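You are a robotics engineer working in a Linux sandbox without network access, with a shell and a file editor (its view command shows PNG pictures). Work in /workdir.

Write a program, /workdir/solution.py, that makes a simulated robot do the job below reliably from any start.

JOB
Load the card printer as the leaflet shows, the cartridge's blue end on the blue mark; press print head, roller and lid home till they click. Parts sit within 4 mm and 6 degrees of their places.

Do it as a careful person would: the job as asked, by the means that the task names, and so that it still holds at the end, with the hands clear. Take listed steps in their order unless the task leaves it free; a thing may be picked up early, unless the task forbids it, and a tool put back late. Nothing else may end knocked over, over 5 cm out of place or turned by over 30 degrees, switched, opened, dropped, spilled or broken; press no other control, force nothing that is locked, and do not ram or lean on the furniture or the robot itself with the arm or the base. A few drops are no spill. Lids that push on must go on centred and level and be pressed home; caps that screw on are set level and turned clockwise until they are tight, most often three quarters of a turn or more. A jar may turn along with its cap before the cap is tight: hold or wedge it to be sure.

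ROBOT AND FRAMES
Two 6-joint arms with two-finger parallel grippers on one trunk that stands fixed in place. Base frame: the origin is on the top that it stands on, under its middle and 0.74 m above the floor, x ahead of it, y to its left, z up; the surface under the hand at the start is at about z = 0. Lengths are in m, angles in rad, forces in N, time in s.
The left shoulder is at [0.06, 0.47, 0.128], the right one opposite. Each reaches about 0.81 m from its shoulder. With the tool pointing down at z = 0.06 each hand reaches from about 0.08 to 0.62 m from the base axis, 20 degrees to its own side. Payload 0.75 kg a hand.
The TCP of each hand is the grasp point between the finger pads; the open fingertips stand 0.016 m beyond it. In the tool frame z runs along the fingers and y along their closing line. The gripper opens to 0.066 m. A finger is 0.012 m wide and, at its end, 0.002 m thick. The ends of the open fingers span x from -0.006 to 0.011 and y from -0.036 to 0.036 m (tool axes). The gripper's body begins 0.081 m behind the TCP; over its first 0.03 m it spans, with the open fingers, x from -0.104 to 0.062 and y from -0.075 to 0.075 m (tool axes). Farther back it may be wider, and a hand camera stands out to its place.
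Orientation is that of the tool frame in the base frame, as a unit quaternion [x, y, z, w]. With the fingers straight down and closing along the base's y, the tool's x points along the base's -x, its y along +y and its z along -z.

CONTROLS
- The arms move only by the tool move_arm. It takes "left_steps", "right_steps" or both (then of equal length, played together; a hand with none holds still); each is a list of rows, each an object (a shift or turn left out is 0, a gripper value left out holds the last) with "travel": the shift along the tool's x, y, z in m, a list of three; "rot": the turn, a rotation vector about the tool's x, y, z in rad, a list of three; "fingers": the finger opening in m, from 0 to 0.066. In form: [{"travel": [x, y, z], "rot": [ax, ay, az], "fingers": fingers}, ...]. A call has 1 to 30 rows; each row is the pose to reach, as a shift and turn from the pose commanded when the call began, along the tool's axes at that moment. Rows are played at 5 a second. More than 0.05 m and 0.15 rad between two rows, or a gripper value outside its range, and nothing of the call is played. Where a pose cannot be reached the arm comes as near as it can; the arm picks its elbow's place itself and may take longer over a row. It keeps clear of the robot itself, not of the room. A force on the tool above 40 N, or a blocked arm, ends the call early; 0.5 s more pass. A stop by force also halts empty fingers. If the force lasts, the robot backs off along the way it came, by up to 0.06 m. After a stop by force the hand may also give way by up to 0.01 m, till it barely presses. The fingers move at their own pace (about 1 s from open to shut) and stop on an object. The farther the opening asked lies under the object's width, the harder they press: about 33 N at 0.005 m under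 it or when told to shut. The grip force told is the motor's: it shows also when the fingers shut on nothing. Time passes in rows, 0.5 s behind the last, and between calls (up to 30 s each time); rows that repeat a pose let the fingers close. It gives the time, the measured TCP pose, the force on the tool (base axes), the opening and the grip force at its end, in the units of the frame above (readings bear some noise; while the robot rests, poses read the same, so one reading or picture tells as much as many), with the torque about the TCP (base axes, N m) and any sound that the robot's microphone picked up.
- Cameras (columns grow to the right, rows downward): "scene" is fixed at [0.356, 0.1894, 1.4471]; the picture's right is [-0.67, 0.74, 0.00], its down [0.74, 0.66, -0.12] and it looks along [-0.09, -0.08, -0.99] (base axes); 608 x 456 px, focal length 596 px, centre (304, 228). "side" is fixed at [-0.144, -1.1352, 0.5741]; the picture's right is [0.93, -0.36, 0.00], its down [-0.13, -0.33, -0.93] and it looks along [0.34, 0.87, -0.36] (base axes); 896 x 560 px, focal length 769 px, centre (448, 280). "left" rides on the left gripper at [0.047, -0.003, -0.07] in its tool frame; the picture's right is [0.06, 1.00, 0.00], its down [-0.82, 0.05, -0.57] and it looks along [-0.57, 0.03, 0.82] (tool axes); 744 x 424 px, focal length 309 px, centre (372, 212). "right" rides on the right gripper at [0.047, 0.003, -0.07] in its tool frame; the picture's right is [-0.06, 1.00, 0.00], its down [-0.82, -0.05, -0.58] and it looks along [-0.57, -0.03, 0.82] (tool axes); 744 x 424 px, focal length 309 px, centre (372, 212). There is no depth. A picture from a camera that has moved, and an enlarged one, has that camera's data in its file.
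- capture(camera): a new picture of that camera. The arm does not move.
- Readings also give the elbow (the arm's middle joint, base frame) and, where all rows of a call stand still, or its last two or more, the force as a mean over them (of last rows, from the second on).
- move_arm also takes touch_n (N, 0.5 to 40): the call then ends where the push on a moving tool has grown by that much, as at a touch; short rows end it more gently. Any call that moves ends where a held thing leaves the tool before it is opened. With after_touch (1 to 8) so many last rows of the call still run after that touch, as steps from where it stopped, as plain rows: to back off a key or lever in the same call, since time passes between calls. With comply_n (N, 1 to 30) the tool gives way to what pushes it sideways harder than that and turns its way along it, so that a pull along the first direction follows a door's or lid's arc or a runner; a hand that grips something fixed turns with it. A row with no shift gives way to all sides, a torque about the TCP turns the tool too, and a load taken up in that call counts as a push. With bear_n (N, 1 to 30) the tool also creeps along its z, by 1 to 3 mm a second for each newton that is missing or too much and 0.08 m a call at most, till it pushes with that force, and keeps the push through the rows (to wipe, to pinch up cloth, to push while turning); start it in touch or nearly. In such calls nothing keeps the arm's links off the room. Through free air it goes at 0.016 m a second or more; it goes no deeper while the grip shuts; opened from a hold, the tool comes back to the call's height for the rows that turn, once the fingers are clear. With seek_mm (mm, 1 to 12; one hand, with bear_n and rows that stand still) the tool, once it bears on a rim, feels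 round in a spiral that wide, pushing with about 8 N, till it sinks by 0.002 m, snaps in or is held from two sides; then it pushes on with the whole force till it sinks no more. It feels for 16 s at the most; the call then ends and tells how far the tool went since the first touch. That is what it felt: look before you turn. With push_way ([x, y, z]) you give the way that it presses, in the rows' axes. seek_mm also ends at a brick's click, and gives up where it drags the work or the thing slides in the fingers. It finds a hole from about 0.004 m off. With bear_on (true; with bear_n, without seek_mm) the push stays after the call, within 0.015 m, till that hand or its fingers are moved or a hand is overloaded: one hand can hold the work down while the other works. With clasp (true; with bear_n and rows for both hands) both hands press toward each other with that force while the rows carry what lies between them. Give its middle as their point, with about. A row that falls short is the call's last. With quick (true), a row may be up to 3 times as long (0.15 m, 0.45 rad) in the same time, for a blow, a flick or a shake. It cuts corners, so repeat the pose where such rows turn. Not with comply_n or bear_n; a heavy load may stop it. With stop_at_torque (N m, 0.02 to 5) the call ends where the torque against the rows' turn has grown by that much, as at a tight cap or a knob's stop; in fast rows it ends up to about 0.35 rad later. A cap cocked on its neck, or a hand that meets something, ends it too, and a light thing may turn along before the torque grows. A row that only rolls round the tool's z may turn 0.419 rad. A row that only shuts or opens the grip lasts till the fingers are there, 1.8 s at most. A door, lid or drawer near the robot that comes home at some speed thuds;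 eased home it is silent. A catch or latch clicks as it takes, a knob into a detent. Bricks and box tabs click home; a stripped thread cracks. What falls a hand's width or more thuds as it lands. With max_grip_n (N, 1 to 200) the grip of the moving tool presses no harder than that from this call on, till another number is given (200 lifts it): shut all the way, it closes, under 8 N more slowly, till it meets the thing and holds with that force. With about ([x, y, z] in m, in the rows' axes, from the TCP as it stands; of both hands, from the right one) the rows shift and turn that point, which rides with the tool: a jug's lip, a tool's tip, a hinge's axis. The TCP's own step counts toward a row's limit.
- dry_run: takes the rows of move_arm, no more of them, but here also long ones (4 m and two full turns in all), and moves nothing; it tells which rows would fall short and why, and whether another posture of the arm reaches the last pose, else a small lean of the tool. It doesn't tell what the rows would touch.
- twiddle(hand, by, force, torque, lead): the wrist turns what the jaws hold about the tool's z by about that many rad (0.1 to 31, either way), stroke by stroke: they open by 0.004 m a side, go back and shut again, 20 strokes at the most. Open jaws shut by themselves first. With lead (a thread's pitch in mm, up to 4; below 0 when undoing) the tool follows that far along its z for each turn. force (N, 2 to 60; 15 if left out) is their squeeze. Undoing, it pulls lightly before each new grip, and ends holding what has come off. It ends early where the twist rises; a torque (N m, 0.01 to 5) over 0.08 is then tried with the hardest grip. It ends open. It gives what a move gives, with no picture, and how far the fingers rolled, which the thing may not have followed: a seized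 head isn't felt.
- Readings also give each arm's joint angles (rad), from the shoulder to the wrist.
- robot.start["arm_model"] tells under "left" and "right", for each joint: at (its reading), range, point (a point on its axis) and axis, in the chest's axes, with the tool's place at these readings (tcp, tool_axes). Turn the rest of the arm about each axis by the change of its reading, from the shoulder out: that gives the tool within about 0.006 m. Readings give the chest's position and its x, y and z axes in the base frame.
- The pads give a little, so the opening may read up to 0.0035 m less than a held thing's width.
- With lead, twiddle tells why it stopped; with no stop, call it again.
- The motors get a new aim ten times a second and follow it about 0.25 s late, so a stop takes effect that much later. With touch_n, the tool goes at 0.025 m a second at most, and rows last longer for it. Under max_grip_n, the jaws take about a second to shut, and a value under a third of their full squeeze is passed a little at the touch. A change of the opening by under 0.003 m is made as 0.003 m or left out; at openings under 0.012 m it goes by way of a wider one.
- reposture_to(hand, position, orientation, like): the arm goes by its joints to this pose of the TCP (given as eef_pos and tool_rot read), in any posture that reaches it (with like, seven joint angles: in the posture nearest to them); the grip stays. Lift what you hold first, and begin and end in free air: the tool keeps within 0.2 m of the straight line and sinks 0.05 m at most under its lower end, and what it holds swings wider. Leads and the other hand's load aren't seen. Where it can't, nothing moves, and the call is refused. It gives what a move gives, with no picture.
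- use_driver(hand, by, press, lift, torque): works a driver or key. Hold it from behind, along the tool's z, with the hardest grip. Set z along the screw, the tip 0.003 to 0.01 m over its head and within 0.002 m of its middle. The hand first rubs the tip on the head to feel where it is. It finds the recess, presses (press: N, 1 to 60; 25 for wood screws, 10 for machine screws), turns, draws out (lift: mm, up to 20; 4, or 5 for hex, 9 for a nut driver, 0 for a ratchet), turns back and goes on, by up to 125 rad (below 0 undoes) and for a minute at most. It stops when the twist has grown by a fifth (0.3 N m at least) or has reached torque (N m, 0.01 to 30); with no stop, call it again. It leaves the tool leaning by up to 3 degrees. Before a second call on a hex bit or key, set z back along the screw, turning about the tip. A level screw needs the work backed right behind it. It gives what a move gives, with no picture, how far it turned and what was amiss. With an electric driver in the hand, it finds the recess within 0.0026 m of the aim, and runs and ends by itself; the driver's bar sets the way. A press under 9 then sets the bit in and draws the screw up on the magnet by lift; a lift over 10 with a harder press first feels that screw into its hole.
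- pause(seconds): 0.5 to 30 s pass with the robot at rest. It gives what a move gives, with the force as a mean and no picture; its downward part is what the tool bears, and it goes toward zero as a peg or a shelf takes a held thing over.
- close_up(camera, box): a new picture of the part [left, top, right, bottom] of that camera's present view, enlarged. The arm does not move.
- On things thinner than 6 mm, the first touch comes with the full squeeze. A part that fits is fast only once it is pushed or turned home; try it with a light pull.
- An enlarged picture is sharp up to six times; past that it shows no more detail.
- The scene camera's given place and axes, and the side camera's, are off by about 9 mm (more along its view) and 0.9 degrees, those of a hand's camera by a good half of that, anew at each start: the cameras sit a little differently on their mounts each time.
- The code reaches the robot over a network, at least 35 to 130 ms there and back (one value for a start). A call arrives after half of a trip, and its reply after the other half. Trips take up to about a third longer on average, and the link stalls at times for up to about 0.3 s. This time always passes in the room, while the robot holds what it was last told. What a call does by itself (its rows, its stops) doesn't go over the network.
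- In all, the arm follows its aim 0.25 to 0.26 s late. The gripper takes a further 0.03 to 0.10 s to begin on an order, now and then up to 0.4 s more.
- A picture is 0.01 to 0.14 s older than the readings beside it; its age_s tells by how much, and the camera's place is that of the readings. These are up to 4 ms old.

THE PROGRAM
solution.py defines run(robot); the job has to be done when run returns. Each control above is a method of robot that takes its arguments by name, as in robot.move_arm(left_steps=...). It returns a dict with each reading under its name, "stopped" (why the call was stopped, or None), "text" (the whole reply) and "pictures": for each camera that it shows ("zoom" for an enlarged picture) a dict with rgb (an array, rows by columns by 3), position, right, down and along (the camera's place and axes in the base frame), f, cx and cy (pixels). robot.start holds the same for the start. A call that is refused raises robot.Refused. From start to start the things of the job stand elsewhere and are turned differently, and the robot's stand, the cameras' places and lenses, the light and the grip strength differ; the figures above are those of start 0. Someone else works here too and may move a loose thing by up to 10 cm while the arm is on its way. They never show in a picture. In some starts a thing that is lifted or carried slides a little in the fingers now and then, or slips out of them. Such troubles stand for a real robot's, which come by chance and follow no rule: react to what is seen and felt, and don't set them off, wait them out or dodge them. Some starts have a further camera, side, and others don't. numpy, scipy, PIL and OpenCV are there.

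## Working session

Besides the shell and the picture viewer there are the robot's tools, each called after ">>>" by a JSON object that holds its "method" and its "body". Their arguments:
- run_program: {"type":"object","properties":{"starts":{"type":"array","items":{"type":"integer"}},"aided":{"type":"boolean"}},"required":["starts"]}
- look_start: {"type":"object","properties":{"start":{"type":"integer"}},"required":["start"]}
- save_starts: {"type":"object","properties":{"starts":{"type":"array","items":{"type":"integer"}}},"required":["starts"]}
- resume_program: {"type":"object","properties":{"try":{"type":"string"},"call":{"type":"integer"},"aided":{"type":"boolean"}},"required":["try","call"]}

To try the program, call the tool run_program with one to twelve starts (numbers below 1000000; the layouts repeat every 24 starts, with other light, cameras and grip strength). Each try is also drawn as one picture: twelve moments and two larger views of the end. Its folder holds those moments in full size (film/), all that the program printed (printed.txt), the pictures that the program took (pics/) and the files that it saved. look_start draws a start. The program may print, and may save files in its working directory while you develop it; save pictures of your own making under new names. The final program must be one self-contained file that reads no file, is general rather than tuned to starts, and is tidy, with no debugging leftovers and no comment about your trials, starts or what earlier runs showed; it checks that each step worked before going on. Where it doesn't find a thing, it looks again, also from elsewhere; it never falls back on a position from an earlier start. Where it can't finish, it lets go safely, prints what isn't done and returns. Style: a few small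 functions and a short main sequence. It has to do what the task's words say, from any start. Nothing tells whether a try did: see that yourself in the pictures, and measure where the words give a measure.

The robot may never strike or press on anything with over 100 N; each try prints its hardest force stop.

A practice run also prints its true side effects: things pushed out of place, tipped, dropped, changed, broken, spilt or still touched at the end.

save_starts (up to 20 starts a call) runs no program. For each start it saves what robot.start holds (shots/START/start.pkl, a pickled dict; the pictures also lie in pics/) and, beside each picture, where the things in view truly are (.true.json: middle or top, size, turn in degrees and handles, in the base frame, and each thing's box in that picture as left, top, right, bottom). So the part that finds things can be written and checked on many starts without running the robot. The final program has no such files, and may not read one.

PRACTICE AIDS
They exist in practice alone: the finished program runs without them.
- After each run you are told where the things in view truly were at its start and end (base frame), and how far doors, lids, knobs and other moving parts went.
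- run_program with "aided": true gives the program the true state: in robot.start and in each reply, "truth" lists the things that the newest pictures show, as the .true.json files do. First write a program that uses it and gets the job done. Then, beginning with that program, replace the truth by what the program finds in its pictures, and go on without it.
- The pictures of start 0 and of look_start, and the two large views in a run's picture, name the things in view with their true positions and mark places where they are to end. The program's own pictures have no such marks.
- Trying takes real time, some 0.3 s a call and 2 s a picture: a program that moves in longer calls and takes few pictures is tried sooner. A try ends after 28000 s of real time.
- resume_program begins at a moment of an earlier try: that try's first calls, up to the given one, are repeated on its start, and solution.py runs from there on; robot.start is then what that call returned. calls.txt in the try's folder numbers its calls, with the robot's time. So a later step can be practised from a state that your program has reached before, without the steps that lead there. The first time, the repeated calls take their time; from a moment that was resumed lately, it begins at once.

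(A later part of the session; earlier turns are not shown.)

```bash
cd /workdir && cat src/f_look.py src/g_plan.py
```

```text
# ---------------------------------------------------------------- looking

GOOD, SURE = 0.4, {name: 0.5 for name in SHAPES} | {'printer': 0.43, 'leaflet': 0.66}
RESTING, FALLEN, HELD = spreads((20, 20, 0.2), (0.1, 0.1, 8)), spreads(7, 8), spreads((1.2, 0.4, 1.5), (0.6, 1.3, 0.6))


def camera_pose(picture):
    T = shift(*picture['position'])
    T[:3, :3] = Rotation.from_matrix(np.transpose([picture[k] for k in ('right', 'down', 'along')])).as_matrix()
    return T


def box_corners(shape):
    return corners(*shape.bounds().T / MM)


def rested(name, T, level=0.):
    """Pose T after the thing has come to rest on a top at that level, in its nearest way."""
    rests = [rest @ turn(2, a) for rest, _ in RESTS[name] for a in (0, np.pi)]
    rest = max(rests, key=lambda R: R[2, :3] @ T[2, :3])
    R = T @ inv(rest)
    return shift(T[0, 3], T[1, 3], level) @ turn(2, np.arctan2(R[1, 0] - R[0, 1], R[0, 0] + R[1, 1])) @ rest


class Cell:
    """The robot, and what it knows of the things around it."""

    def __init__(self, robot):
        self.robot, self.belief, self.lost, self.unsighted = robot, Belief(), set(SHAPES), set(SIDE)
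        self.tables, self.mounts, self.clicked = collections.defaultdict(lambda: np.array([136., 148, 122])), {}, set()
        self.belief.put('scene camera', None, camera_pose(robot.start['pictures']['scene']), np.zeros(6))
        self.belief.loosen('scene camera', spreads((7, 7, 14), 0.9))
        for hand in SIDE:
            self.belief.add_arm(hand, read_posture(robot.start, hand), camera_pose(robot.start['pictures'][hand]))
            self.mounts[hand] = self.belief.local[hand + ' camera']
        self.arms = {hand: Arm(robot, self.belief, hand) for hand in SIDE}

    def known(self, *but):
        return [name for name in SHAPES if name in self.belief.slot and name not in but]

    def load_of(self, hand):
        return next((name for name in self.known() if self.belief.parent[name] == hand), None)

    def picture(self, camera, around=None, radius=0.):
        """A new view with the robot itself blanked out; the scene's can be enlarged around a place."""
        if around is None:
            shot = self.robot.capture(camera=camera)['pictures'][camera]
        else:
            whole, point = self.robot.start['pictures'][camera], apply(inv(self.belief.pose('scene camera')), around)
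            size, middle = np.array(whole['rgb'].shape[1::-1]), np.array([whole['cx'], whole['cy']])
            half = size * np.clip(radius * whole['f'] / point[2] / size[1], 1 / 12, 0.45)
            middle = np.clip(middle + whole['f'] * point[:2] / point[2], half, size - half)
            shot = self.robot.close_up(camera=camera, box=[*middle - half, *middle + half])['pictures']['zoom']
        view = View(camera + ' camera', shot['rgb'], shot['f'], (shot['cx'] - 0.5, shot['cy'] - 0.5),
                    table_colour(shot['rgb'], self.tables[camera]))
        self.tables[camera] = view.table
        if camera in SIDE:
            self.belief.read(camera, joint_angles(SIDE[camera], camera_pose(shot) @ inv(self.mounts[camera])))
        if camera in self.unsighted and self.arms[camera].width > 0.06:
            self.sight_fingers(camera, view)
        back = inv(self.belief.pose(view.camera))
        for hand, arm in self.arms.items():
            pieces = arm_pieces(arm.side, self.belief.readings[hand] + self.belief.offsets[hand], arm.width)
            for piece in pieces[:4] if hand == camera else pieces:
                view.blank(apply(back @ self.belief.local[hand + ' base'], piece), int(view.f / 110) + 1)
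        return view

    def sight_fingers(self, hand, view):
        """Find from the open fingers how the hand's camera truly sits."""
        M, doubt = self.belief.expect(hand, view.camera)
        guesses = [shift(z=depth * MM) @ M for depth in range(-24, 25, 4)]
        score, M, information = search(fingers_shape(self.arms[hand].width), view, guesses, 2 * doubt, behind=None)
        if score > 0.56 and self.belief.learn(hand, view.camera, M, information):
            self.unsighted.discard(hand)

    def hiders(self, name, view):
        return [(SHAPES[other], self.belief.relate(other, view.camera)[0]) for other in self.known(name, *self.lost)]

    def shown(self, name, view, M):
        """The share of a thing's edges that the view should show if it is at M."""
        if not view.shows(view.pixels(apply(M, SHAPES[name].edges[::5, :3])), True).any():
            return 0.
        return (seen_edges(SHAPES[name], view, M, self.hiders(name, view))[3].sum()
                / (seen_edges(SHAPES[name], view, M, (), True)[3].sum() + 1))

    def sight(self, name, view):
        """Look for a thing where it is thought to be, and learn from what is seen."""
        shape, (M, doubt) = SHAPES[name], self.belief.expect(name, view.camera)
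        doubt = 3 * doubt + np.diag(spreads(0.7, 0.3) ** 2)
        score, M, information = search(shape, view, guesses_around(shape, M, doubt), doubt, self.hiders(name, view),
                                       'table' if self.belief.pose(name)[2, 3] < 0.05 else None)
        blur = 8 if name == 'leaflet' else 2 if view.camera == 'scene camera' else 1
        return score > (SURE[name] if name in self.lost else GOOD) and self.belief.learn(name, view.camera, M, information, blur)

    def hold(self, name, arm, local):
        arm.hold = local
        self.belief.put(name, arm.hand, local, np.zeros(6))
        self.belief.loosen(name, HELD, inv(local) @ PAD)

    def sight_load(self, name, arm, view):
        """See how a part sits in the fingers; it is taken to have slid or swung only where that fits clearly better."""
        shape, part = SHAPES[name], inv(PAD) @ arm.hold
        pads = self.belief.relate(arm.hand, view.camera)[0] @ PAD
        down = MM * unit((self.belief.pose(arm.hand) @ PAD)[2, :3] * [-1, 0, -1])
        if name in SMALL:
            explained = overlap(shape, view, pads @ part, [TINT[colour] for colour in KEY_COLOUR[name]])
            mm = max(range(17), key=lambda mm: explained(pads @ shift(*mm * down) @ part) - 0.02 * (mm != 0) - 0.005 * mm)
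            return self.hold(name, arm, PAD @ shift(*mm * down) @ part)

        def slip(M):
            return untwist(inv(pads) @ M @ inv(part)) * [1, 0, 1, 0, 1, 0]

        guesses = [pads @ shift(*mm * down) @ turn(1, degrees * DEG) @ part
                   for mm in range(-8, 17, 4) for degrees in range(-36, 37, 6)]
        doubt = adjoint(inv(part)) * HELD ** 2 @ adjoint(inv(part)).T
        score, M, information = search(shape, view, guesses, doubt, (), None, lambda M: -0.01 * abs(slip(M) / spreads(2, 1.1)).sum())
        if score > GOOD:
            self.hold(name, arm, PAD @ twist(slip(M) * (norm(slip(M) / HELD) > 2.5)) @ part)
            self.belief.learn(name, view.camera, M, information)

    def spots(self, name, view):
        """Places on the table where the view has most of a thing's key colour, and the place on the printer where it fell."""
        C, size = self.belief.pose(view.camera), SHAPES[name].bounds()[1]
        if KEY_COLOUR[name] is None:
            return np.array(list(itertools.product((0.35, 0.55), (-0.12, 0.12), [0.])))
        grid = np.stack(np.meshgrid(np.arange(0, 0.76, 0.003), np.arange(-0.63, 0.63, 0.003), [0.]), -1)[:, :, 0]
        uv = view.pixels(apply(inv(C), grid + [0, 0, size[2] / 2]))
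        clear = View(view.camera, view.rgb[:1, :1], view.f, view.centre, view.table, view.free.copy())
        for shape, M in self.hiders(name, view) + [(None, inv(C))]:
            clear.blank(apply(M, POLE if shape is None else box_corners(shape)), 1)
        amount = view.colours[[TINT[colour] for colour in KEY_COLOUR[name]]].max(0)[view.at(uv)] * clear.shows(uv)
        amount = cv2.GaussianBlur(amount, (0, 0), size[0] / 0.006)
        peaks = np.argwhere((amount == cv2.dilate(amount, np.ones((15, 15)))) & (amount > 0.1))
        spots = [grid[i, j] for i, j in sorted(peaks, key=lambda p: -amount[tuple(p)])[:3]]
        if name in self.known() and self.belief.pose(name)[2, 3] > 0.05:
            spots.append(np.r_[self.belief.pose(name)[:2, 3], (FLOOR + 4) * MM])
        return spots

    def match(self, name, view, spot):
        """How well a thing that rests near this spot matches the view at best, and its pose for that."""
        shape, back, found = SHAPES[name], inv(self.belief.pose(view.camera)), []
        far = 70 if KEY_COLOUR[name] is None else 400 * shape.bounds()[1, 0] + (25 if spot[2] else 6)
        sigma = spreads((far, far, 4), (6, 6, 8) if spot[2] else (1, 1, 8))
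        for rest, rarity in RESTS[name]:
            centred = shift(*-apply(rest, shape.bounds().mean(0))[:2]) @ rest
            angles = range(-30, 31, 10) if name == 'leaflet' else range(0, 360, 10)
            guesses = [back @ shift(*spot) @ turn(2, a * DEG) @ centred for a in angles]
            axes = np.kron(np.eye(2), rest[:3, :3])
            score, M, _ = search(shape, view, guesses, axes.T * sigma ** 2 @ axes, self.hiders(name, view),
                                 None if spot[2] or name == 'leaflet' else 'table')
            T = inv(back) @ M
            found.append(((score - rarity) * min(1, 0.3 + self.shown(name, view, M)), T if spot[2] else rested(name, T)))
        return max(found, key=lambda item: item[0])

    def taken(self, name, T):
        """Whether another thing already stands where this one would be."""
        middle = apply(T, SHAPES[name].bounds().mean(0))
        return any((np.diff(np.vstack([SHAPES[other].bounds(), apply(inv(self.belief.pose(other)), middle)])[[0, 2, 1]],
                            axis=0) > 0).all() for other in self.known(name, *self.lost))

    def discover(self, names, view):
        """Look for lost things anywhere in the view; the best match has the first claim on a place."""
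        found = []
        for name in names:
            for spot in self.spots(name, view):
                enlarge = view.camera == 'scene camera' and KEY_COLOUR[name]
                close = self.picture('scene', spot, 0.06 + SHAPES[name].bounds().max()) if enlarge else view
                found.append((*self.match(name, close, spot), name, close, spot[2] > 0))
        for score, T, name, close, raised in sorted(found, key=lambda item: -item[0]):
            if score > SURE[name] and name in self.lost and (raised or not self.taken(name, T)):
                self.belief.put(name, None, T, FALLEN / 2 if raised else RESTING)
                self.lost.discard(name)
                if not self.sight(name, close):
                    self.lost.add(name)

    def look(self, camera, *wanted, around=None, radius=0.):
        """Take a picture, check on all things in it and search it for the wanted ones. Gives those that were seen."""
        view, load, seen = self.picture(camera, around, radius), self.load_of(camera), set()
        if load:
            self.sight_load(load, self.arms[camera], view)
        for name in self.known(*map(self.load_of, SIDE)):
            share = self.shown(name, view, self.belief.relate(name, view.camera)[0])
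            if share > 0.25 and self.sight(name, view):
                seen.add(name)
                self.lost.discard(name)
            elif share > 0.7 and self.belief.parent[name] is None:
                self.lost.add(name)
        missing = self.lost.intersection(wanted)
        for group in (['printer'], ['leaflet'], list(SHAPES)[1:-1]):
            self.discover([name for name in group if name in missing], view)
        return (seen | missing) - self.lost
# ---------------------------------------------------------------- planning

Grasp = collections.namedtuple('Grasp', 'hand tool thickness opening cost')
Move = collections.namedtuple('Move', 'grasp pick goal last')
Seat = collections.namedtuple('Seat', 'holder pose depth grip clicks')

# The parts in the leaflet's order: what takes each, where, how deep it goes in, the grip it bears, whether it clicks.
SEATS = {
    'head': Seat('printer', shift(0, HEAD_Y * MM, FLOOR * MM) @ turn(2, 90 * DEG), 7.2 * MM, 200, True),
    'roller': Seat('printer', shift(0, ROLLER_Y * MM, FLOOR * MM) @ turn(2, 90 * DEG), 7.2 * MM, 200, True),
    'cartridge': Seat('printer', shift(0, HEAD_Y * MM, FLOOR * MM), 11.4 * MM, 200, False),
    'lid': Seat('printer', shift(0, BAY * MM, 98.5 * MM), 6.5 * MM, 200, True),
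    'hopper': Seat('printer', shift(0, TRAY_Y * MM, 60.3 * MM), 11.7 * MM, 22, False),
    'pack': Seat('hopper', shift(z=3 * MM), 53 * MM, 20, False),
    'weight': Seat('hopper', shift(z=33 * MM), 23 * MM, 200, False),
}

# Ways to hold each: the axis that the pads close along, their place and the thickness there (mm), the least and
# the greatest lean about that axis (degrees), and a cost. Each part is the same when turned half round.
CLOSING = {'x': turn(2, 90 * DEG) @ DOWN, 'y': DOWN, 'z': turn(0, -90 * DEG) @ DOWN}
HOLDS = {
    'head': [('x', (0, 0, 17), 12, 0, 20, 0), ('y', (0, 0, 22), 28, 0, 30, 0.4), ('y', (0, 0, 23.5), 28, 40, 70, 0),
             ('y', (0, 0, 27), 28, 80, 90, 0.6), ('z', (0, 0, 14.5), 29, 70, 110, 0),
             ('z', (0, 27, 7.1), 14.2, 60, 90, 0.6), ('z', (0, -27, 7.1), 14.2, 90, 120, 0.6), ('y', (0, 0, 4.5), 60, 80, 130, 1.5)],
    'roller': [('x', (0, 0, 30), 12, 0, 20, 0), ('y', (0, 0, 31), 28, 0, 60, 0), ('y', (0, 0, 35), 28, 70, 90, 0),
               ('y', (0, 0, 38), 28, 100, 100, 0.3), ('x', (0, 0, 33), 12, 30, 70, 0.3)],
    'cartridge': [('y', (0, 0, 49), 12, 0, 20, 0), ('x', (0, 0, 49), 34, 0, 20, 0), ('y', (0, 0, 52), 12, 30, 60, 0.1),
                  ('x', (0, 0, 52), 34, 30, 50, 0.1)],
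    'lid': [('x', (0, 0, 40), 12, 0, 20, 0), ('x', (0, 0, 42), 12, 30, 40, 0)],
    'hopper': [('y', (0, 45.5, 39), 3, -20, 20, 0)],
    'pack': [('x', (0, 0, 17), 54, 0, 0, 0), ('x', (0, 0, 17), 54, 10, 30, 0.3), ('x', (0, 25, 17), 54, 0, 60, 1),
             ('z', (15, 30, 15), 30, 0, 90, 1)],
    'weight': [('x', (0, 0, 19), 12, 0, 30, 0), ('y', (0, 0, 19), 36, 0, 20, 0), ('y', (0, 0, 22), 36, 30, 50, 0.2),
               ('x', (0, 6, 21), 12, 40, 50, 0.2)],
}
LIFT, BACK = 0.065, shift(z=-0.06)
# In a tight place the hand may come in askew; the part then swings into line with the pads as they close.
SKEWS = [(PAD @ turn(0, roll * DEG) @ turn(2, spin * DEG) @ shift(z=-abs(roll) / 6 * MM) @ inv(PAD), abs(roll) / 6 + abs(spin) / 12)
         for roll in (0, -12, 12) for spin in (0, -20, 20)]
EASE = np.array([0.2, 0.2, 0.6, 0.3, 0.3, 0.3])
TABLE = MM * np.array([[(-2000, -2000, -500), (2000, 2000, 0)]])
FIXTURES = MM * np.array([[(750, -2000, 0), (2000, 2000, 2000)], [(-120, -50, 0), (48, 50, 450)]]
                         + [[(-200, y - across, 0), (60 + ahead, y + across, 20)]
                            for y in (-470, 470) for ahead, across in ((108, 48), (82, 82), (48, 108))])
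BULK = {name: shape.boxes for name, shape in SHAPES.items()} | {'leaflet': MM * np.array([[(-153, -213, -200), (153, 213, 3)]])}


def cloud(piece, pitch):
    """Points all through a piece of eight corners."""
    points = piece.reshape(2, 2, 2, 3)
    for axis in range(3):
        a, b = np.moveaxis(points, axis, 0)
        points = np.linspace(a, b, 2 + int(norm(b - a, axis=-1).max() / pitch), axis=axis)
    return points.reshape(-1, 3)


@functools.cache
def hand_cloud(mm, load):
    """Points of the fingers, the hand, the forearm and a load, each group with the clearance that it should have."""
    return [(np.vstack([cloud(piece, 0.008) for piece in finger_pieces(mm * MM)]), 0.008),
            (np.vstack([cloud(piece, 0.02) for piece in HAND]), 0.018), (cloud(LIMBS[2][1], 0.035), 0.03),
            (cloud(box_corners(SHAPES[load]), 0.02) if load else np.zeros((0, 3)), 0.012)]


def distances(obstacles, points, far=0.06):
    least = np.full(len(points), far)
    for back, boxes in obstacles:
        p = apply(back, points)
        k = np.flatnonzero(((p > boxes.min((0, 1)) - far) & (p < boxes.max((0, 1)) + far)).all(1))
        least[k] = np.minimum(least[k], np.maximum(boxes[:, :1] - p[k], p[k] - boxes[:, 1:]).max(2).min(0))
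    return least


def obstacles_but(cell, *names):
    return [(EYE, FIXTURES)] + [(inv(cell.belief.pose(name)), BULK[name]) for name in cell.known(*names)]


def clearance(cell, obstacles, hand, q, width, load=None):
    """How much room the arm has at a posture: 1 is enough, 0 is a touch."""
    belief = cell.belief
    frames = [belief.local[hand + ' base'] @ F for F in links(SIDE[hand], q + belief.offsets[hand])]
    places = frames[-1], frames[-1], frames[2], frames[-1] @ belief.local.get(load, EYE)
    own = [(inv(frames[i]), piece[None, [0, -1]]) for i, piece in LIMBS[:2]]
    return min(distances(obstacles + own * (F is not frames[2]), apply(F, points)).min(initial=1) / wanted
               for F, (points, wanted) in zip(places, hand_cloud(round(width / MM), load)))


def seat_poses(name):
    """The cartridge has its blue end on the blue mark; the other parts go in either way round."""
    return [SEATS[name].pose @ turn(2, a) for a in ((0,) if name == 'cartridge' else (0, np.pi))]


def grasps_of(name):
    grasps = {}
    for axis, place, thickness, least, most, cost in HOLDS[name]:
        for half, tilt, flip, hand in itertools.product((0, np.pi), range(least, most + 1, 10), (0, np.pi), SIDE):
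            pads = turn(2, half) @ shift(*MM * np.array(place)) @ CLOSING[axis] @ turn(1, tilt * DEG) @ turn(2, flip)
            grasps[hand, *pads.round(5).flat] = Grasp(hand, pads @ inv(PAD), thickness * MM, min(OPEN, (thickness + 18) * MM), cost)
    return list(grasps.values())


def stops(T):
    """The tool's poses at a grasp, lifted from it, and drawn back from it."""
    return T, shift(z=LIFT) @ T, T @ BACK


def lean(T):
    return np.arccos(-T[..., 2, 2].clip(-1, 1))


def strain(cell, hand, T, opening, leeway=0.):
    """The cost of working at each tool pose in T, for being near the joints' limits or the table, or leaning."""
    q = cell.belief.posture(hand, np.array(stops(T)))
    margin = np.minimum(q - LOWEST, HIGHEST - q) / EASE
    lowest = (T[:, 2, :3] @ np.vstack(HAND).T).min(1) + T[:, 2, 3]
    cost = ((1 - margin).clip(0) ** 2).sum(2).T @ [1.5, 0.5, 0.5] + lean(T) ** 2 + 3 * (1 - lowest / 0.02).clip(0) ** 2
    tips = (T[:, 2, :3] @ np.vstack(finger_pieces(opening)).T).min(1) + T[:, 2, 3]
    return np.where((margin.min((0, 2)) > -2 * leeway) & (lowest > 0.008 - 0.1 * leeway) & (tips > 0.001 - 0.1 * leeway), cost, np.inf)


def free_spots(cell, name):
    """Poses on the table at which a part can be put down, and a cost for how cramped or unsteady each is."""
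    grid = np.array(list(itertools.product(np.arange(0.13, 0.54, 0.04), np.arange(-0.48, 0.49, 0.04), [0.])))
    room = distances(obstacles_but(cell, name), grid + [0, 0, 0.01], 0.25)
    room = room - norm(SHAPES[name].bounds()[1, :2])
    chosen = []
    for k in np.argsort(-room):
        if room[k] > 0.02 and all(norm(grid[k] - grid[j]) > 0.05 for j in chosen):
            chosen.append(k)
    spots = [(shift(*grid[k]) @ turn(2, a * DEG) @ rest, 0.01 / min(room[k], 0.1) + 30 * rarity)
             for k in chosen for a in range(0, 360, 30) for rest, rarity in RESTS[name]]
    return [pose for pose, _ in spots], np.array([cost for _, cost in spots])


def resting_place(cell, hand, name, opening):
    """Where the part in this hand is best put down."""
    spots, cramped = free_spots(cell, name)
    tools, obstacles = spots @ inv(cell.belief.local[name]), obstacles_but(cell, name)
    cost = strain(cell, hand, tools, opening) + cramped + 2 * norm(tools[:, :3, 3] - cell.belief.pose(hand)[:3, 3], axis=1)
    for k in np.argsort(cost)[:np.isfinite(cost).sum()]:
        if all(clearance(cell, obstacles, hand, cell.belief.posture(hand, T), opening) > 0.6 for T in stops(tools[k])):
            return spots[k]
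    raise Hopeless(f'there is no room for the {name}')


def cheapest_moves(cost, starts, seats):
    """Up to four moves from one of the first poses to a seat, as (pose, grasp) for each pick and each placing."""
    to_go, layers = np.full(len(cost), np.inf), []
    for _ in range(4):
        to_go[:starts], to_go[seats] = np.inf, 0
        placing = cost + to_go[:, None]
        picking = cost + placing.min(0) + 1.2
        to_go = picking.min(1)
        layers.append((picking, placing))
    chain, pose = [], to_go[:starts].argmin()
    while pose not in seats and np.isfinite(to_go[:starts].min()):
        picking, placing = layers.pop()
        grasp = picking[pose].argmin()
        chain += [(pose, grasp), (pose := placing[:, grasp].argmin(), grasp)]
    return chain


def plan(cell, name, failures):
    """How to take a part, and where to put it next: its seat, or a spot from which that can be reached."""
    seat, grasps, obstacles = SEATS[name], grasps_of(name), obstacles_but(cell, name)
    seats = [cell.belief.pose(seat.holder) @ pose for pose in seat_poses(name)]
    spots, cramped = free_spots(cell, name)
    poses, ends = np.array([cell.belief.pose(name)] * len(SKEWS) + seats + spots), len(SKEWS) + np.arange(len(seats))
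    tools = poses[:, None] @ [grasp.tool for grasp in grasps]
    tools[:len(SKEWS)] @= np.array([skew for skew, _ in SKEWS])[:, None]
    cost = np.array([strain(cell, grasp.hand, tools[:, k], grasp.opening) for k, grasp in enumerate(grasps)]).T
    cost += [grasp.cost / 2 + 0.4 * sum(np.allclose(grasp.tool, failed.tool) for failed in failures if failed.hand == grasp.hand)
             for grasp in grasps]
    cost[ends] = 2 * cost[ends] + (lean(tools[ends]) / (32 * DEG)) ** 4
    cost += np.r_[[extra for _, extra in SKEWS], [0] * len(seats), cramped][:, None]
    checked = set()
    while (chain := cheapest_moves(cost, len(SKEWS), ends)) and not checked.issuperset(chain):
        for pose, k in set(chain) - checked:
            hand, opening = grasps[k].hand, grasps[k].opening
            room = min(clearance(cell, obstacles, hand, cell.belief.posture(hand, T), opening) for T in stops(tools[pose, k]))
            cost[pose, k] += 3 * max(0, 1 - room) ** 2 if room > 0.25 else np.inf
        checked.update(chain)
    if not chain:
        raise Hopeless(f'no hand can move the {name}')
    (start, k), (goal, _) = chain[:2]
    return Move(grasps[k], grasps[k].tool @ SKEWS[start][0], poses[goal], goal in ends)


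def travel(cell, arm, T):
    """Take the tool to T, over and round all that is in the way."""
    belief, hand, load = cell.belief, arm.hand, cell.load_of(arm.hand)
    obstacles, shoulder = obstacles_but(cell, load) + [(EYE, TABLE)], np.array([0.06, 0.47 * arm.side])

    def raised(q, height, reach):
        V = belief.tool(hand, q)
        out = V[:2, 3] - shoulder
        V[:3, 3] = *(shoulder + unit(out) * np.clip(norm(out), 0.2, reach)), max(V[2, 3], height)
        return belief.posture(hand, V).clip(LOWEST, HIGHEST)

    def risk(path):
        postures = [q for a, b in zip(path, path[1:]) for q in strides(arm.side, a, b, 0.03)]
        return sum(0.02 + max(0, 1.8 - clearance(cell, obstacles, hand, q, arm.width, load)) ** 3 for q in postures)

    a, b = arm.goal, belief.posture(hand, T).clip(LOWEST, HIGHEST)
    levels = ((0.13, 0.6), (0.19, 0.56), (0.25, 0.5), (0.3, 0.42), (0.3, 0.3))
    path = min([[a, b]] + [[a, raised(a, *level), raised(b, *level), b] for level in levels], key=risk)
    arm.follow([q for q in path[1:] for _ in range(2)])


def park(cell, *arms):
    for arm in arms:
        T = shift(0.22, 0.5 * arm.side, 0.28) @ DOWN
        if norm(gap(cell.belief.tool(arm.hand, arm.goal), T)[:3]) > 0.03:
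            travel(cell, arm, T)
```

```bash
cd /workdir && cat src/h_task.py; cat wrap.py; cat ed.py dev.py stub.py
```

```text
# ---------------------------------------------------------------- the job

# Where the left hand looks around from (the right one mirrors it): x, y, heading and lean.
LOOKOUTS = [(0.2, 0.25, -30, 10), (0.25, 0.12, -70, 5), (0.3, 0.42, 0, 0), (0.2, 0.5, -90, 0), (0.42, 0.33, -90, 5),
            (0.36, 0.25, -170, 0), (0.3, 0.25, 80, 0)]


def use(cell, hand):
    """The arm of that hand, with the other one out of its way."""
    park(cell, cell.arms['left' if hand == 'right' else 'right'])
    return cell.arms[hand]


def look_around(cell, lookouts, *wanted):
    for hand, side in SIDE.items():
        for x, y, heading, tilt in lookouts:
            travel(cell, use(cell, hand), shift(x, y * side, 0.27) @ turn(2, heading * side * DEG) @ turn(1, -tilt * DEG) @ DOWN)
            cell.look(hand, *wanted)


def find(cell, *wanted):
    """Search from one place after another till none of these things is lost."""
    if cell.lost.intersection(wanted):
        park(cell, *cell.arms.values())
        cell.look('scene', *SHAPES)
    for lookout in LOOKOUTS:
        if cell.lost.intersection(wanted):
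            look_around(cell, [lookout], *wanted)
    return cell.lost.isdisjoint(wanted)


def seat_near(cell, name, T):
    """The part's pose in its holder when it is seated, whichever way round is nearer to pose T."""
    return min(seat_poses(name), key=lambda S: norm(gap(cell.belief.pose(SEATS[name].holder) @ S, T)))


def seated(cell, name):
    """Whether the part is known to sit in its place; if so, it is from then on kept as a part of its holder."""
    belief, seat = cell.belief, SEATS[name]
    if name in cell.lost or seat.clicks and name not in cell.clicked:
        return False
    M, doubt = belief.expect(name, seat.holder)
    off = abs(gap(seat_near(cell, name, belief.pose(name)), M)) + np.sqrt(np.diag(doubt))
    if (off > spreads((4, 4, 3.5), 4.5)).any():
        return False
    belief.put(name, seat.holder, M, spreads(0.8, 0.8))
    return True


def fallen(cell, name):
    """Note that a part is somewhere under where it was last thought to be."""
    T, obstacles = cell.belief.pose(name), obstacles_but(cell, name) + [(EYE, TABLE)]
    points = apply(T, cloud(box_corners(SHAPES[name]) * [0.85, 0.85, 1], 0.005))
    T = shift(z=-next(h for h in itertools.count(0, 0.002) if distances(obstacles, points - [0, 0, h]).min() < 0)) @ T
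    cell.belief.put(name, None, *((T, FALLEN) if T[2, 3] > 0.05 else (rested(name, T), RESTING)))
    cell.lost.add(name)


def reach_for(cell, name, failures):
    """Bring a hand over a part, till it is seen where the plan has it."""
    for _ in range(5):
        if not find(cell, 'printer', name):
            raise Hopeless('nowhere to be seen: ' + ', '.join(cell.lost.intersection(['printer', name])))
        planned, move = cell.belief.pose(name), plan(cell, name, failures)
        arm = use(cell, move.grasp.hand)
        arm.grip(OPEN)
        if move.last:
            travel(cell, arm, shift(z=LIFT) @ move.goal @ move.grasp.tool)
            cell.look(arm.hand)
        travel(cell, arm, planned @ move.pick @ BACK)
        cell.belief.loosen(name, spreads((3, 3, 0.7), (0.3, 0.3, 2)), inv(planned) @ shift(*planned[:3, 3]))
        if name not in cell.look(arm.hand, name):
            cell.lost.add(name)
        elif (abs(gap(planned, cell.belief.pose(name))) < spreads(12, 8)).all():
            return arm, move
    raise Trouble(f'the {name} is not where it was seen')


def pick_up(cell, arm, name, move):
    belief, grasp = cell.belief, move.grasp
    arm.grip(grasp.opening)
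    arm.line(belief.pose(name) @ move.pick @ shift(z=-0.025))
    if name not in cell.look(arm.hand):
        raise Trouble(f'the {name} has gone')
    T = belief.pose(name) @ move.pick
    arm.settle(T, 1.5 * MM, 0.028)
    miss = untwist(inv(belief.pose(arm.hand) @ PAD) @ T @ PAD)
    if norm(miss[:3]) > 5 * MM:
        raise Trouble(f'the fingers do not get round the {name}')
    arm.grip(0., max_grip_n=SEATS[name].grip)
    if not arm.holds(grasp.thickness):
        raise Trouble(f'the fingers missed the {name}')
    cell.hold(name, arm, PAD @ twist(miss * [1, 0, 1, 0, 1, 0]) @ inv(PAD) @ inv(grasp.tool))
    cell.clicked.discard(name)
    arm.line(shift(z=LIFT) @ T)


class Carry:
    """A part in a hand, on its way to a pose in its holder (None: on the table)."""

    def __init__(self, cell, name, grasp, holder, goal):
        self.cell, self.name, self.grasp, self.holder, self.goal = cell, name, grasp, holder, goal
        self.belief, self.arm, self.aside = cell.belief, cell.arms[grasp.hand], EYE

    def tool(self, height):
        return shift(z=height) @ self.aside @ self.belief.pose(self.holder) @ self.goal @ inv(self.belief.local[self.name])

    def off(self):
        return gap(self.aside @ self.belief.pose(self.holder) @ self.goal, self.belief.pose(self.name))

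    def check(self):
        """See that the part is still held, how it sits, and that the hand can put it down like that."""
        if not self.arm.holds(self.grasp.thickness):
            raise Trouble(f'the {self.name} has slipped out')
        self.cell.look(self.arm.hand)
        T, hand = self.tool(0), self.arm.hand
        room = clearance(self.cell, obstacles_but(self.cell, self.name), hand, self.belief.posture(hand, T), self.arm.width)
        if room < 0 or np.isinf(strain(self.cell, hand, T[None], self.arm.width, 0.1)[0]):
            raise Trouble(f'the {self.name} has turned in the fingers')

    def arrive(self, height):
        self.check()
        travel(self.cell, self.arm, self.tool(max(LIFT, height + 0.01)))
        self.check()
        self.arm.line(self.tool(height))
        self.check()

    def let_go(self, pose, sigma):
        self.arm.follow([self.arm.q] * 2, free=False)
        self.arm.grip(self.grasp.opening)
        self.belief.put(self.name, self.holder, pose, sigma)
        self.arm.line(self.belief.pose(self.arm.hand) @ BACK)

    def set_down(self):
        self.arrive(14 * MM)
        for height in (7 * MM, 2 * MM, -2 * MM):
            self.arm.line(self.tool(height), 3 * MM, free=False)
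            if self.off()[2] > height + 3.5 * MM:
                break
        self.let_go(rested(self.name, self.belief.pose(self.name)), spreads((2, 2, 0.2), (0.1, 0.1, 3)))

    def line_up(self, height):
        for _ in range(3):
            self.arm.settle(self.tool(height), 0.8 * MM, 8 * MM)
            self.check()
            off = self.off()
            if abs(off[2] - height) < 2 * MM and norm(off[:2]) < 1.2 * MM and norm(off[3:]) < 1.5 * DEG:
                break

    def askew(self):
        return norm(self.off()[3:5]) > 3.5 * DEG

    def sinks_to(self, height):
        """Lower the part, feeling round where it catches. If it tips, the next try aims away from its high side."""
        for radius in (0, 2 * MM, 3.5 * MM):
            T = self.tool(height - MM)
            if radius:
                circle = [shift(radius * np.cos(a), radius * np.sin(a)) @ T for a in np.arange(9) * np.pi / 4]
                self.arm.follow([self.belief.posture(self.arm.hand, V) for V in circle + [T]], free=False)
            else:
                self.arm.line(T, 3 * MM, free=False)
            if self.arm.clicked:
                return True
            self.check()
            if self.askew():
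                self.aside = shift(*1.5 * MM * unit(np.cross(self.off()[3:], [0, 0, 1]))) @ self.aside
                return False
            if self.off()[2] < height + 3 * MM:
                return True
        return False

    def press(self):
        for force in (8, 14, 20, 25, 30):
            if not self.arm.clicked:
                T = self.tool(self.off()[2] - MM)
                self.arm.follow([self.belief.posture(self.arm.hand, T)] * 3, force, free=False)
        return self.arm.clicked

    def goes_in(self, seat):
        self.line_up(seat.depth + 2.5 * MM)
        if seat.clicks:
            self.sinks_to(0)
            return self.arm.clicked or not self.askew() and self.press()
        return self.sinks_to(max(0, seat.depth - 12 * MM)) and (seat.depth < 12 * MM or self.sinks_to(0))

    def insert(self):
        seat, self.arm.clicked = SEATS[self.name], False
        self.arrive(seat.depth + 0.012)
        for _ in range(3):
            if self.goes_in(seat):
                break
            self.arm.line(self.tool(seat.depth + 0.012))
            self.check()
        else:
            raise Trouble(f'the {self.name} does not go in')
        if seat.clicks:
            self.cell.clicked.add(self.name)
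        self.let_go(self.goal, spreads(0.6, 0.6) if seat.clicks else spreads(1.5, 2))
        if self.name not in self.cell.look(self.arm.hand) and not seat.clicks:
            fallen(self.cell, self.name)


def recover(cell, name, grasp):
    """Get the hand empty and clear, and the part back on the table if it is still held."""
    arm = cell.arms[grasp.hand]
    arm.follow([arm.q] * 8, free=False)
    if cell.load_of(arm.hand) and arm.holds(grasp.thickness):
        arm.line(shift(z=LIFT) @ cell.belief.pose(arm.hand))
        return Carry(cell, name, grasp, None, resting_place(cell, arm.hand, name, grasp.opening)).set_down()
    if cell.load_of(arm.hand):
        fallen(cell, name)
    arm.grip(max(grasp.opening, arm.width))
    if cell.belief.pose(arm.hand)[2, 3] < 0.2:
        arm.line(cell.belief.pose(arm.hand) @ BACK)
    cell.lost.add(name)


def load(cell, name):
    """Move a part, and move it again, till it is seen in its place."""
    failures, grasp, troubled = [], None, False
    for _ in range(14):
        try:
            if troubled and grasp:
                recover(cell, name, grasp)
            troubled, grasp = False, None
            if seated(cell, name):
                return
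            arm, move = reach_for(cell, name, failures)
            grasp = move.grasp
            if seated(cell, name):
                return
            pick_up(cell, arm, name, move)
            if move.last:
                Carry(cell, name, grasp, SEATS[name].holder, seat_near(cell, name, move.goal)).insert()
            else:
                Carry(cell, name, grasp, None, move.goal).set_down()
        except Trouble:
            troubled = True
            failures += [grasp] if grasp else []
    raise Hopeless(f'the {name} does not go into its place')


def run(robot):
    cell = Cell(robot)
    for hand in SIDE:
        cell.picture(hand)
    park(cell, *cell.arms.values())
    cell.look('scene', *SHAPES)
    look_around(cell, LOOKOUTS[:2], *SHAPES)
    find(cell, *SHAPES)
    for name in SEATS:
        load(cell, name)
    park(cell, *cell.arms.values())
"""Dev wrapper: runs core.run with logging. Writes trace.txt and overlays oNNN.jpg in the run folder."""
from dev import *
import core, traceback, re
from t3 import err
class Rec:
    def __init__(s,r): s.r=r; s.start=r.start; s.Refused=r.Refused; s.n=0; s.truth={}; s.wasfree={}; s.cen={}; s.t=0; s.take(r.start)
    def take(s,a):
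        s.fresh=truth([t for t in a.get('truth',[]) or [] if t['name'] in NAME])
        for n,T in s.fresh.items():
            c=np.array(next(t["centre"] for t in a["truth"] if NAME.get(t["name"])==n)); d=norm(c-s.cen.get(n,c)); s.cen[n]=c
            if d>.004 and C and n in C.belief.parent and C.belief.parent[n] not in SIDE and s.wasfree.get(n): log('  MOVED',n,f'{d*1e3:.0f} mm')
            s.wasfree[n]=not(C and C.belief.parent.get(n) in SIDE)
        s.truth.update(s.fresh); s.raw={NAME.get(t['name']):t for t in a.get('truth',[]) or []}
    def __getattr__(s,n):
        def f(**k):
            a=getattr(s.r,n)(**k); s.n+=1; s.take(a); s.t=a.get('time',s.t)
            if n=='move_arm':
                extra=[l for l in a['text'].split('\n') if not re.match(r'(left_|right_|time:|chest|\w+ joints allow|stops so far|stopped in)',l) and l.strip()]
                if extra or a['stopped']: log('  TEXT',(a['stopped'] or '')[:95],extra)
            return a
        return f
F=None; R=None; C=None; K=[0]; SC=[]
def log(*a): print(f'[{R.n}]',*a,file=F,flush=True)
def fm(x,d=1): return '('+' '.join(f'{v:.{d}f}' for v in x)+')'
def wrapf(o,n,after=None,before=None):
    f=getattr(o,n)
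    def g(*a,**k):
        if before: before(*a,**k)
        try: r=f(*a,**k)
        except Trouble as e:
            if not getattr(e,'said',0): log('TROUBLE in',n,':',e); e.said=1
            raise
        if after: after(r,*a,**k)
        return r
    setattr(o,n,g)
def a_pic(v,c,*a,**k):
    global C; C=c
    if not hasattr(c,'first'): c.first=v
def b_look(c,*a,**k):
    if hasattr(c,'first'): del c.first
    SC.clear()
def a_search(r,shape,*a,**k): a_search.last=r[0]
def a_sight(r,c,n,v): SC.append(f'{n[:3]}{"" if r else "!"}{a_search.last*100:.0f}/{getattr(c.belief,"surprise",0):.0f}')
def a_match(r,c,n,v,s): SC.append(f'?{n[:3]}{r[0]*100:.0f}')
def a_look(seen,c,cam,*w,**k):
    v=c.first; im=cv2.resize((255*(v.rgb/255.)**.7*(.75+.25*v.free[...,None])).astype(np.uint8),None,fx=1,fy=1)
    for n in c.known(*c.lost): draw(n,v,c.belief.relate(n,v.camera)[0],im,1,(255,0,255) if n in seen else (255,255,0),c.hiders(n,v))
    K[0]+=1; cv2.imwrite(f'o{K[0]:03d}.jpg',im[...,::-1],[1,88]); o=''
    ld=cam in SIDE and c.load_of(cam) or (k.get('around') is not None and (c.load_of('left') or c.load_of('right')))
    if ld:
        S=SEATS[ld]; e=min((gap(c.belief.pose(S.holder)@S.pose@turn(2,a),c.belief.pose(ld)) for a in (0,np.pi)),key=lambda e:norm(e[3:]))*U
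        h=c.belief.parent[ld]; o=' inhand '+fm(untwist(inv(PAD)@c.belief.local[ld]@MV[0].grasp.tool@PAD)*U)+(' off '+fm(e) if norm(e[:2])<20 else '')
        if ld in R.raw and S.holder in R.truth and norm(e[:2])<20:
            t=R.raw[ld]; H=R.truth[S.holder]; H=shift(*H[:3,3]) if S.holder=='printer' else H
            o+=' true '+fm((np.array(t['centre'])-apply(H@S.pose,np.array([0,0,t['size'][2]/2])))*1e3,0)+f' {t["yaw"]:.0f} {t["tilt"]}'
    if ld and ld in R.raw:
        t=R.raw[ld]; T=c.belief.pose(ld); o+=' ERR '+fm((np.array(t['centre'])-apply(T,np.array([0,0,t['size'][2]/2])))*1e3,0)+f' tilt {t["tilt"]}/{np.arccos(min(1,T[2,2]))/DEG:.0f}'
    log(f' look{K[0]}',cam,' '.join(SC),o)
MV=[None]
def a_plan(m,c,n,f):
    MV[0]=m; log('PLAN',n,m.grasp.hand,f'{m.grasp.thickness*1e3:.0f}','SKEW'*(not np.allclose(m.pick,m.grasp.tool)),f'lean {lean(c.belief.pose(n)@m.pick)/DEG:.0f}>{lean(m.goal@m.grasp.tool)/DEG:.0f}',fm(c.belief.pose(n)[:2,3],2),'>','seat' if m.last else fm(m.goal[:2,3],2),f't={R.t}')
def a_settle(r,a,T,*x,**k): log('  settle',fm(gap(T,a.belief.pose(a.hand))*U),f'{R.n-a.n0} calls')
def b_settle(a,*x,**k): a.n0=R.n
def a_grip(r,a,o,**k): log(f'  grip {o*1e3:.0f} -> {a.width*1e3:.1f} {a.reply[a.hand+"_grip_force"]}N')
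def a_follow(r,a,P,push=0.,free=True,**k):
    if not free: log(f'  touch push {push} lag',fm(gap(a.belief.tool(a.hand,a.goal),a.belief.pose(a.hand))*U),'F',fm(a.reply.get(a.hand+'_mean force',a.reply[a.hand+'_wrist_force']),0))
wrapf(Cell,'picture',a_pic); wrapf(Cell,'look',a_look,b_look); wrapf(core,'search',a_search); wrapf(Cell,'sight',a_sight); wrapf(Cell,'match',a_match)
wrapf(core,'plan',a_plan); wrapf(Arm,'settle',a_settle,b_settle); wrapf(Arm,'grip',a_grip); wrapf(Arm,'follow',a_follow)
for n in ('reach_for','pick_up','find','recover','fallen'):
    wrapf(core,n,None,(lambda n:lambda *a,**k:log(n.upper()))(n) if n in('pick_up','recover','fallen') else None)
for n in ('insert','set_down','line_up','sinks_to','press','let_go','check','arrive'):
    wrapf(Carry,n,(lambda n:lambda r,c,*a,**k:log(' ',n,'->',r,'off',fm(c.off()*U)))(n) if n in('sinks_to','press','line_up') else None,(lambda n:lambda *a,**k:log(n.upper()))(n) if n in('insert','set_down','let_go') else None)
def a_fing(r,c,h,v): SC.append(f'FING{a_search.last*100:.0f}'+('' if h not in c.unsighted else '!'))
wrapf(Cell,'sight_fingers',a_fing)
def a_seated(r,c,n):
    if r: log('SEATED',n,f't={R.t}')
wrapf(core,'seated',a_seated)
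HELD=[]
def b_load(c,n,arm,v):
    HELD.append(dict(name=n,k=K[0]+1,cam=v.camera,rgb=v.rgb,f=v.f,centre=v.centre,table=v.table,free=v.free,M=c.belief.relate(n,v.camera)[0],local=c.belief.local[n],true=R.raw.get(n),pose=c.belief.pose(n),tool=MV[0].grasp.tool))
def a_load(r,c,n,arm,v): SC.append(f'H:{n[:3]}{"" if r else "!"}{a_search.last*100:.0f}/{getattr(c.belief,"surprise",0):.0f}')
wrapf(Cell,'sight_load',a_load,b_load)
def run(robot):
    global F,R
    F=open('trace.txt','w'); R=Rec(robot); t=time.time()
    try: core.run(R)
    except Exception: log(traceback.format_exc()); print(traceback.format_exc()[-600:])
    pickle.dump(HELD,open('held.pkl','wb'))
    log(f'END real {time.time()-t:.0f}s')
    for n,t in R.raw.items(): log('  truth',n,t['centre'],t['yaw'],t['tilt'])
def sub(path, old, new):
    path='/workdir/src/'+path; s=open(path).read(); assert s.count(old)==1, (path, s.count(old), old[:70]); open(path,'w').write(s.replace(old,new))
def cut(path, a, b, new):
    path='/workdir/src/'+path; s=open(path).read(); i=s.index(a); j=s.index(b,i) if b else len(s); open(path,'w').write(s[:i]+new+s[j:])
import pickle, json, time, os, sys
os.system('python3 /workdir/build.py')
sys.path.insert(0,'/workdir')
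from core import *
from mont import mont
np.set_printoptions(precision=2,suppress=True,linewidth=200)
U=np.r_[[1e3]*3,[1/DEG]*3]
def rd(r,h):
    T=shift(*r[h+'_eef_pos']); T[:3,:3]=Rotation.from_quat(r[h+'_tool_rot']).as_matrix(); return T
def campose(pic):
    T=shift(*pic['position']); u,_,vt=np.linalg.svd(np.array([pic['right'],pic['down'],pic['along']]).T); T[:3,:3]=u@vt; return T
def mkview(pic,name='x'):
    v=View(name,pic['rgb'],pic['f'],(pic['cx']-.5,pic['cy']-.5),table_colour(pic['rgb'],np.array([136.,148,122]))); v.pose=campose(pic); return v
NAME={'ribbon cartridge':'cartridge','card hopper':'hopper','blank card pack':'pack','card weight':'weight','print head':'head','cleaning roller':'roller','printer lid':'lid','card printer':'printer','card printer leaflet':'leaflet'}
def truth(things):
    out={}
    for t in things:
        n=NAME[t['name']]; y=t['yaw']*DEG
        out[n]=shift(*t['centre'])@(turn(2,y)@turn(1,np.pi/2) if t['tilt']>45 else turn(2,y+(0 if n in('head','roller') else np.pi/2)))@shift(z=-t['size'][2]/2)
    return out
def draw(name,v,M,im=None,z=1,col=(255,0,255),others=()):
    if im is None: im=cv2.resize((255*(v.rgb/255.)**.7*(.6+.4*v.free[...,None])).astype(np.uint8),None,fx=z,fy=z,interpolation=cv2.INTER_CUBIC)
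    P,uv,n,w=seen_edges(SHAPES[name] if isinstance(name,str) else name,v,M,others)
    for p in (uv+.5)*z-.5: cv2.circle(im,tuple(int(x) for x in p*16),14,col,-1,cv2.LINE_AA,4)
    return im
import sys; sys.path.insert(0,'/workdir')
from wrap import run
```

```bash
cd /workdir && cat d1.py; echo ------; cat d2.py; echo ------; cat t5.py; echo -----; cat sh.sh; cat ov.py; ls runs | tail -5; ls shots | head -50
```

```text
from dev import *
import re
D=pickle.load(open('runs/020_start2/dry.pkl','rb'))
print(collections.Counter(re.sub(r'[\d.]+','N',t)[:260] for _,_,t in D).most_common(8))
class B:
    local={h+' base':EYE for h in SIDE}; offsets={h:np.zeros(6) for h in SIDE}
class C: belief=B
rows=[]
for hand,q,t in D:
    side=SIDE[hand]; F=links(side,q); bad='body' in t
    if not bad and 'every' not in t: continue
    G=hand_cloud(66,None); d=[]
    for pts in (G[0][0],*[cloud(p,.01) for p in HAND]):
        P=apply(F[-1],pts); d.append([distances([(EYE,FIXTURES[2:])],P,.2).min()]+[distances([(inv(F[i]),p[None,[0,-1]])],P,.2).min() for i,p in LIMBS[:2]])
    rows.append((bad,clearance(C,[(EYE,FIXTURES)],hand,q,.066),np.array(d)*1e3,F[-1],hand,q))
pickle.dump(rows,open('d1.pkl','wb'))
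bad=np.array([r[0] for r in rows]); cl=np.array([r[1] for r in rows])
print(len(rows),bad.sum())
for lo,hi in ((-9,0),(0,.25),(.25,.5),(.5,1),(1,1.5),(1.5,2),(2,3),(3,99)):
    k=(cl>=lo)&(cl<hi); print(lo,hi,k.sum(),bad[k].sum())
for r in sorted([r for r in rows if r[0] and r[1]>.5],key=lambda r:-r[1])[:25]:
    T=r[3]; p=T[:2,3]-[.06,.47*SIDE[r[4]]]; print(r[4][0],f'{r[1]:.1f} r{norm(p)*1e3:.0f} a{np.arctan2(p[1],p[0])/DEG:.0f} z{T[2,3]:.2f}',np.round(r[5],1),r[2].astype(int).T.tolist())
------
from dev import *
rows=pickle.load(open('d1.pkl','rb')); bad=np.array([r[0] for r in rows])
# hand points (surface only matters), in base-of-arm frame, link0 frame and link1 frame
def edgecloud(p,pitch): return cloud(p,pitch)
HP=[np.vstack([cloud(p,.012) for p in finger_pieces(.066)])]+[cloud(p,.015) for p in HAND]
grp=np.concatenate([[i]*len(p) for i,p in enumerate(HP)]); HP=np.vstack(HP)
PB=[];P0=[];P1=[]
for _,_,_,T,hand,q in rows:
    s=SIDE[hand]; F=links(s,q); P=apply(T,HP)
    PB.append((P-[.06,.47*s,0])*1e3); P0.append(apply(inv(F[0]),P)*1e3); P1.append(apply(inv(F[1]),P)*1e3)
PB,P0,P1=map(lambda a:np.array(a,np.float32),(PB,P0,P1))
R=np.hypot(PB[...,0],PB[...,1]); Z=PB[...,2]
# profile: for the samples that were OK, the closest approach in (r,z); and for bad ones
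print('ok samples: min r per z band, by group')
for z0 in range(0,260,15):
    k=(Z>=z0)&(Z<z0+15); print(z0,[int(np.where(k&(grp==g)&~bad[:,None],R,999).min()) for g in range(5)])
def boxd(P,lo,hi):
    d=np.maximum(np.array(lo,np.float32)-P,P-np.array(hi,np.float32)); return d.max(-1)
keep=(R<200).any(0); print(keep.mean())
def model(p):
    r1,h1,r2,h2,ax,ay,az,bx,by=p[:9]
    d=np.minimum(np.maximum(R-r1,Z-h1),np.maximum(R-r2,Z-h2))
    d=np.minimum(d,boxd(P0,(-ax,-ay,-128),(ax,ay,az))); d=np.minimum(d,boxd(P1,(-25,-by,0),(bx,by,325)))
    return (d+np.r_[0,p[9:]][grp].astype(np.float32)).min(1)
def loss(p):
    d=model(p); return np.log1p(np.exp(np.clip(np.where(bad,d,-d)/2.5,-30,30))).sum()
p=np.array([115,45,100,100,60,60,30,45,30,0,0,0,0.]); best=loss(p); rng=np.random.default_rng(0); t=time.time()
while time.time()-t<200:
    c=p+rng.normal(size=len(p))*(rng.random(len(p))<.25)*rng.choice([2,5,12]); l=loss(c)
    if l<best: p,best=c,l
d=model(p); print(p.round(),best,'wrong',((d<0)!=bad).sum(),np.sort(d[bad])[-12:].round(),np.sort(d[~bad])[:12].round())
------
from t3 import *
def tcell(s):
    st=pickle.load(open(f'shots/{s}/start.pkl','rb')); TR=alltruth(s); c=Cell(Fake(st))
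    for n,T in TR.items():
        if n=='printer': T=shift(*T[:2,3])
        if n=='leaflet':
            y=np.arctan2(T[1,0],T[0,0]); T=shift(*T[:2,3])@turn(2,y)@shift(-.022)@RESTS['leaflet'][0][0]
        c.belief.put(n,None,T,spreads(1,1)); c.lost.discard(n)
    return c
if __name__=='__main__':
  for s in map(int,sys.argv[1:]):
    c=tcell(s); print('START',s)
    for n,seat in SEATS.items():
        out=f'  {n:9s}'
        for i in range(5):
            t=time.time()
            try: g,pk,P,done=plan(c,n,[])
            except Hopeless as e: out+=' FAIL'; break
            A=c.belief.pose(n)@pk; B=P@g.tool; ob=obstacles_but(c,n)
            f=lambda T:f'{np.arccos(-T[2,2].clip(-1,1))/DEG:.0f}d s{strain(c,g.hand,T[None],g.opening)[0]:.1f} r{min(clearance(c,ob,g.hand,c.belief.posture(g.hand,X),g.opening) for X in stops(T)):.1f}'
            out+=f' | {g.hand[0]}{g.thickness*1e3:.0f}{"" if np.allclose(pk,g.tool) else "SKEW"} {f(A)} > {"" if done else P[:2,3]} {f(B)} {time.time()-t:.0f}s'
            c.belief.put(n,None,P,spreads(1,1))
            if done: break
        c.belief.put(n,None,c.belief.pose(seat.holder)@seat.pose,spreads(1,1))
        print(out,flush=True)
-----
# sh.sh RUNDIR from to [width]
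awk -v a=$2 -v b=$3 '{n=substr($1,2)+0} n>=a&&n<=b' runs/$1/trace.txt | grep -v "touch push 0.0\|  grip [1-9]" | cut -c1-${4:-175}
import sys,cv2,glob,os
from mont import mont
# ov.py RUN n n n ... [crop=x0,y0,x1,y1] [s=scale] [c=cols] [raw]
a=sys.argv[2:]; o=dict(x.split('=') for x in a if '=' in x); ns=[int(x) for x in a if x.isdigit()]
ims=[cv2.imread(f'{sys.argv[1]}/o{n:03d}.jpg')[...,::-1] for n in ns]
if 'crop' in o: x0,y0,x1,y1=map(int,o['crop'].split(',')); ims=[i[y0:y1,x0:x1] for i in ims]
s=float(o.get('s',1)); ims=[cv2.resize(i,None,fx=s,fy=s,interpolation=cv2.INTER_CUBIC if s>1 else cv2.INTER_AREA) for i in ims]
if os.path.exists('v.png'): os.remove('v.png')
mont(ims,'v.png',int(o.get('c',2)),[str(n) for n in ns])
019_start6
019_start7
019_start8
019_start9
020_start2
0
1
10
11
2
3
4
5
6
7
8
9
```

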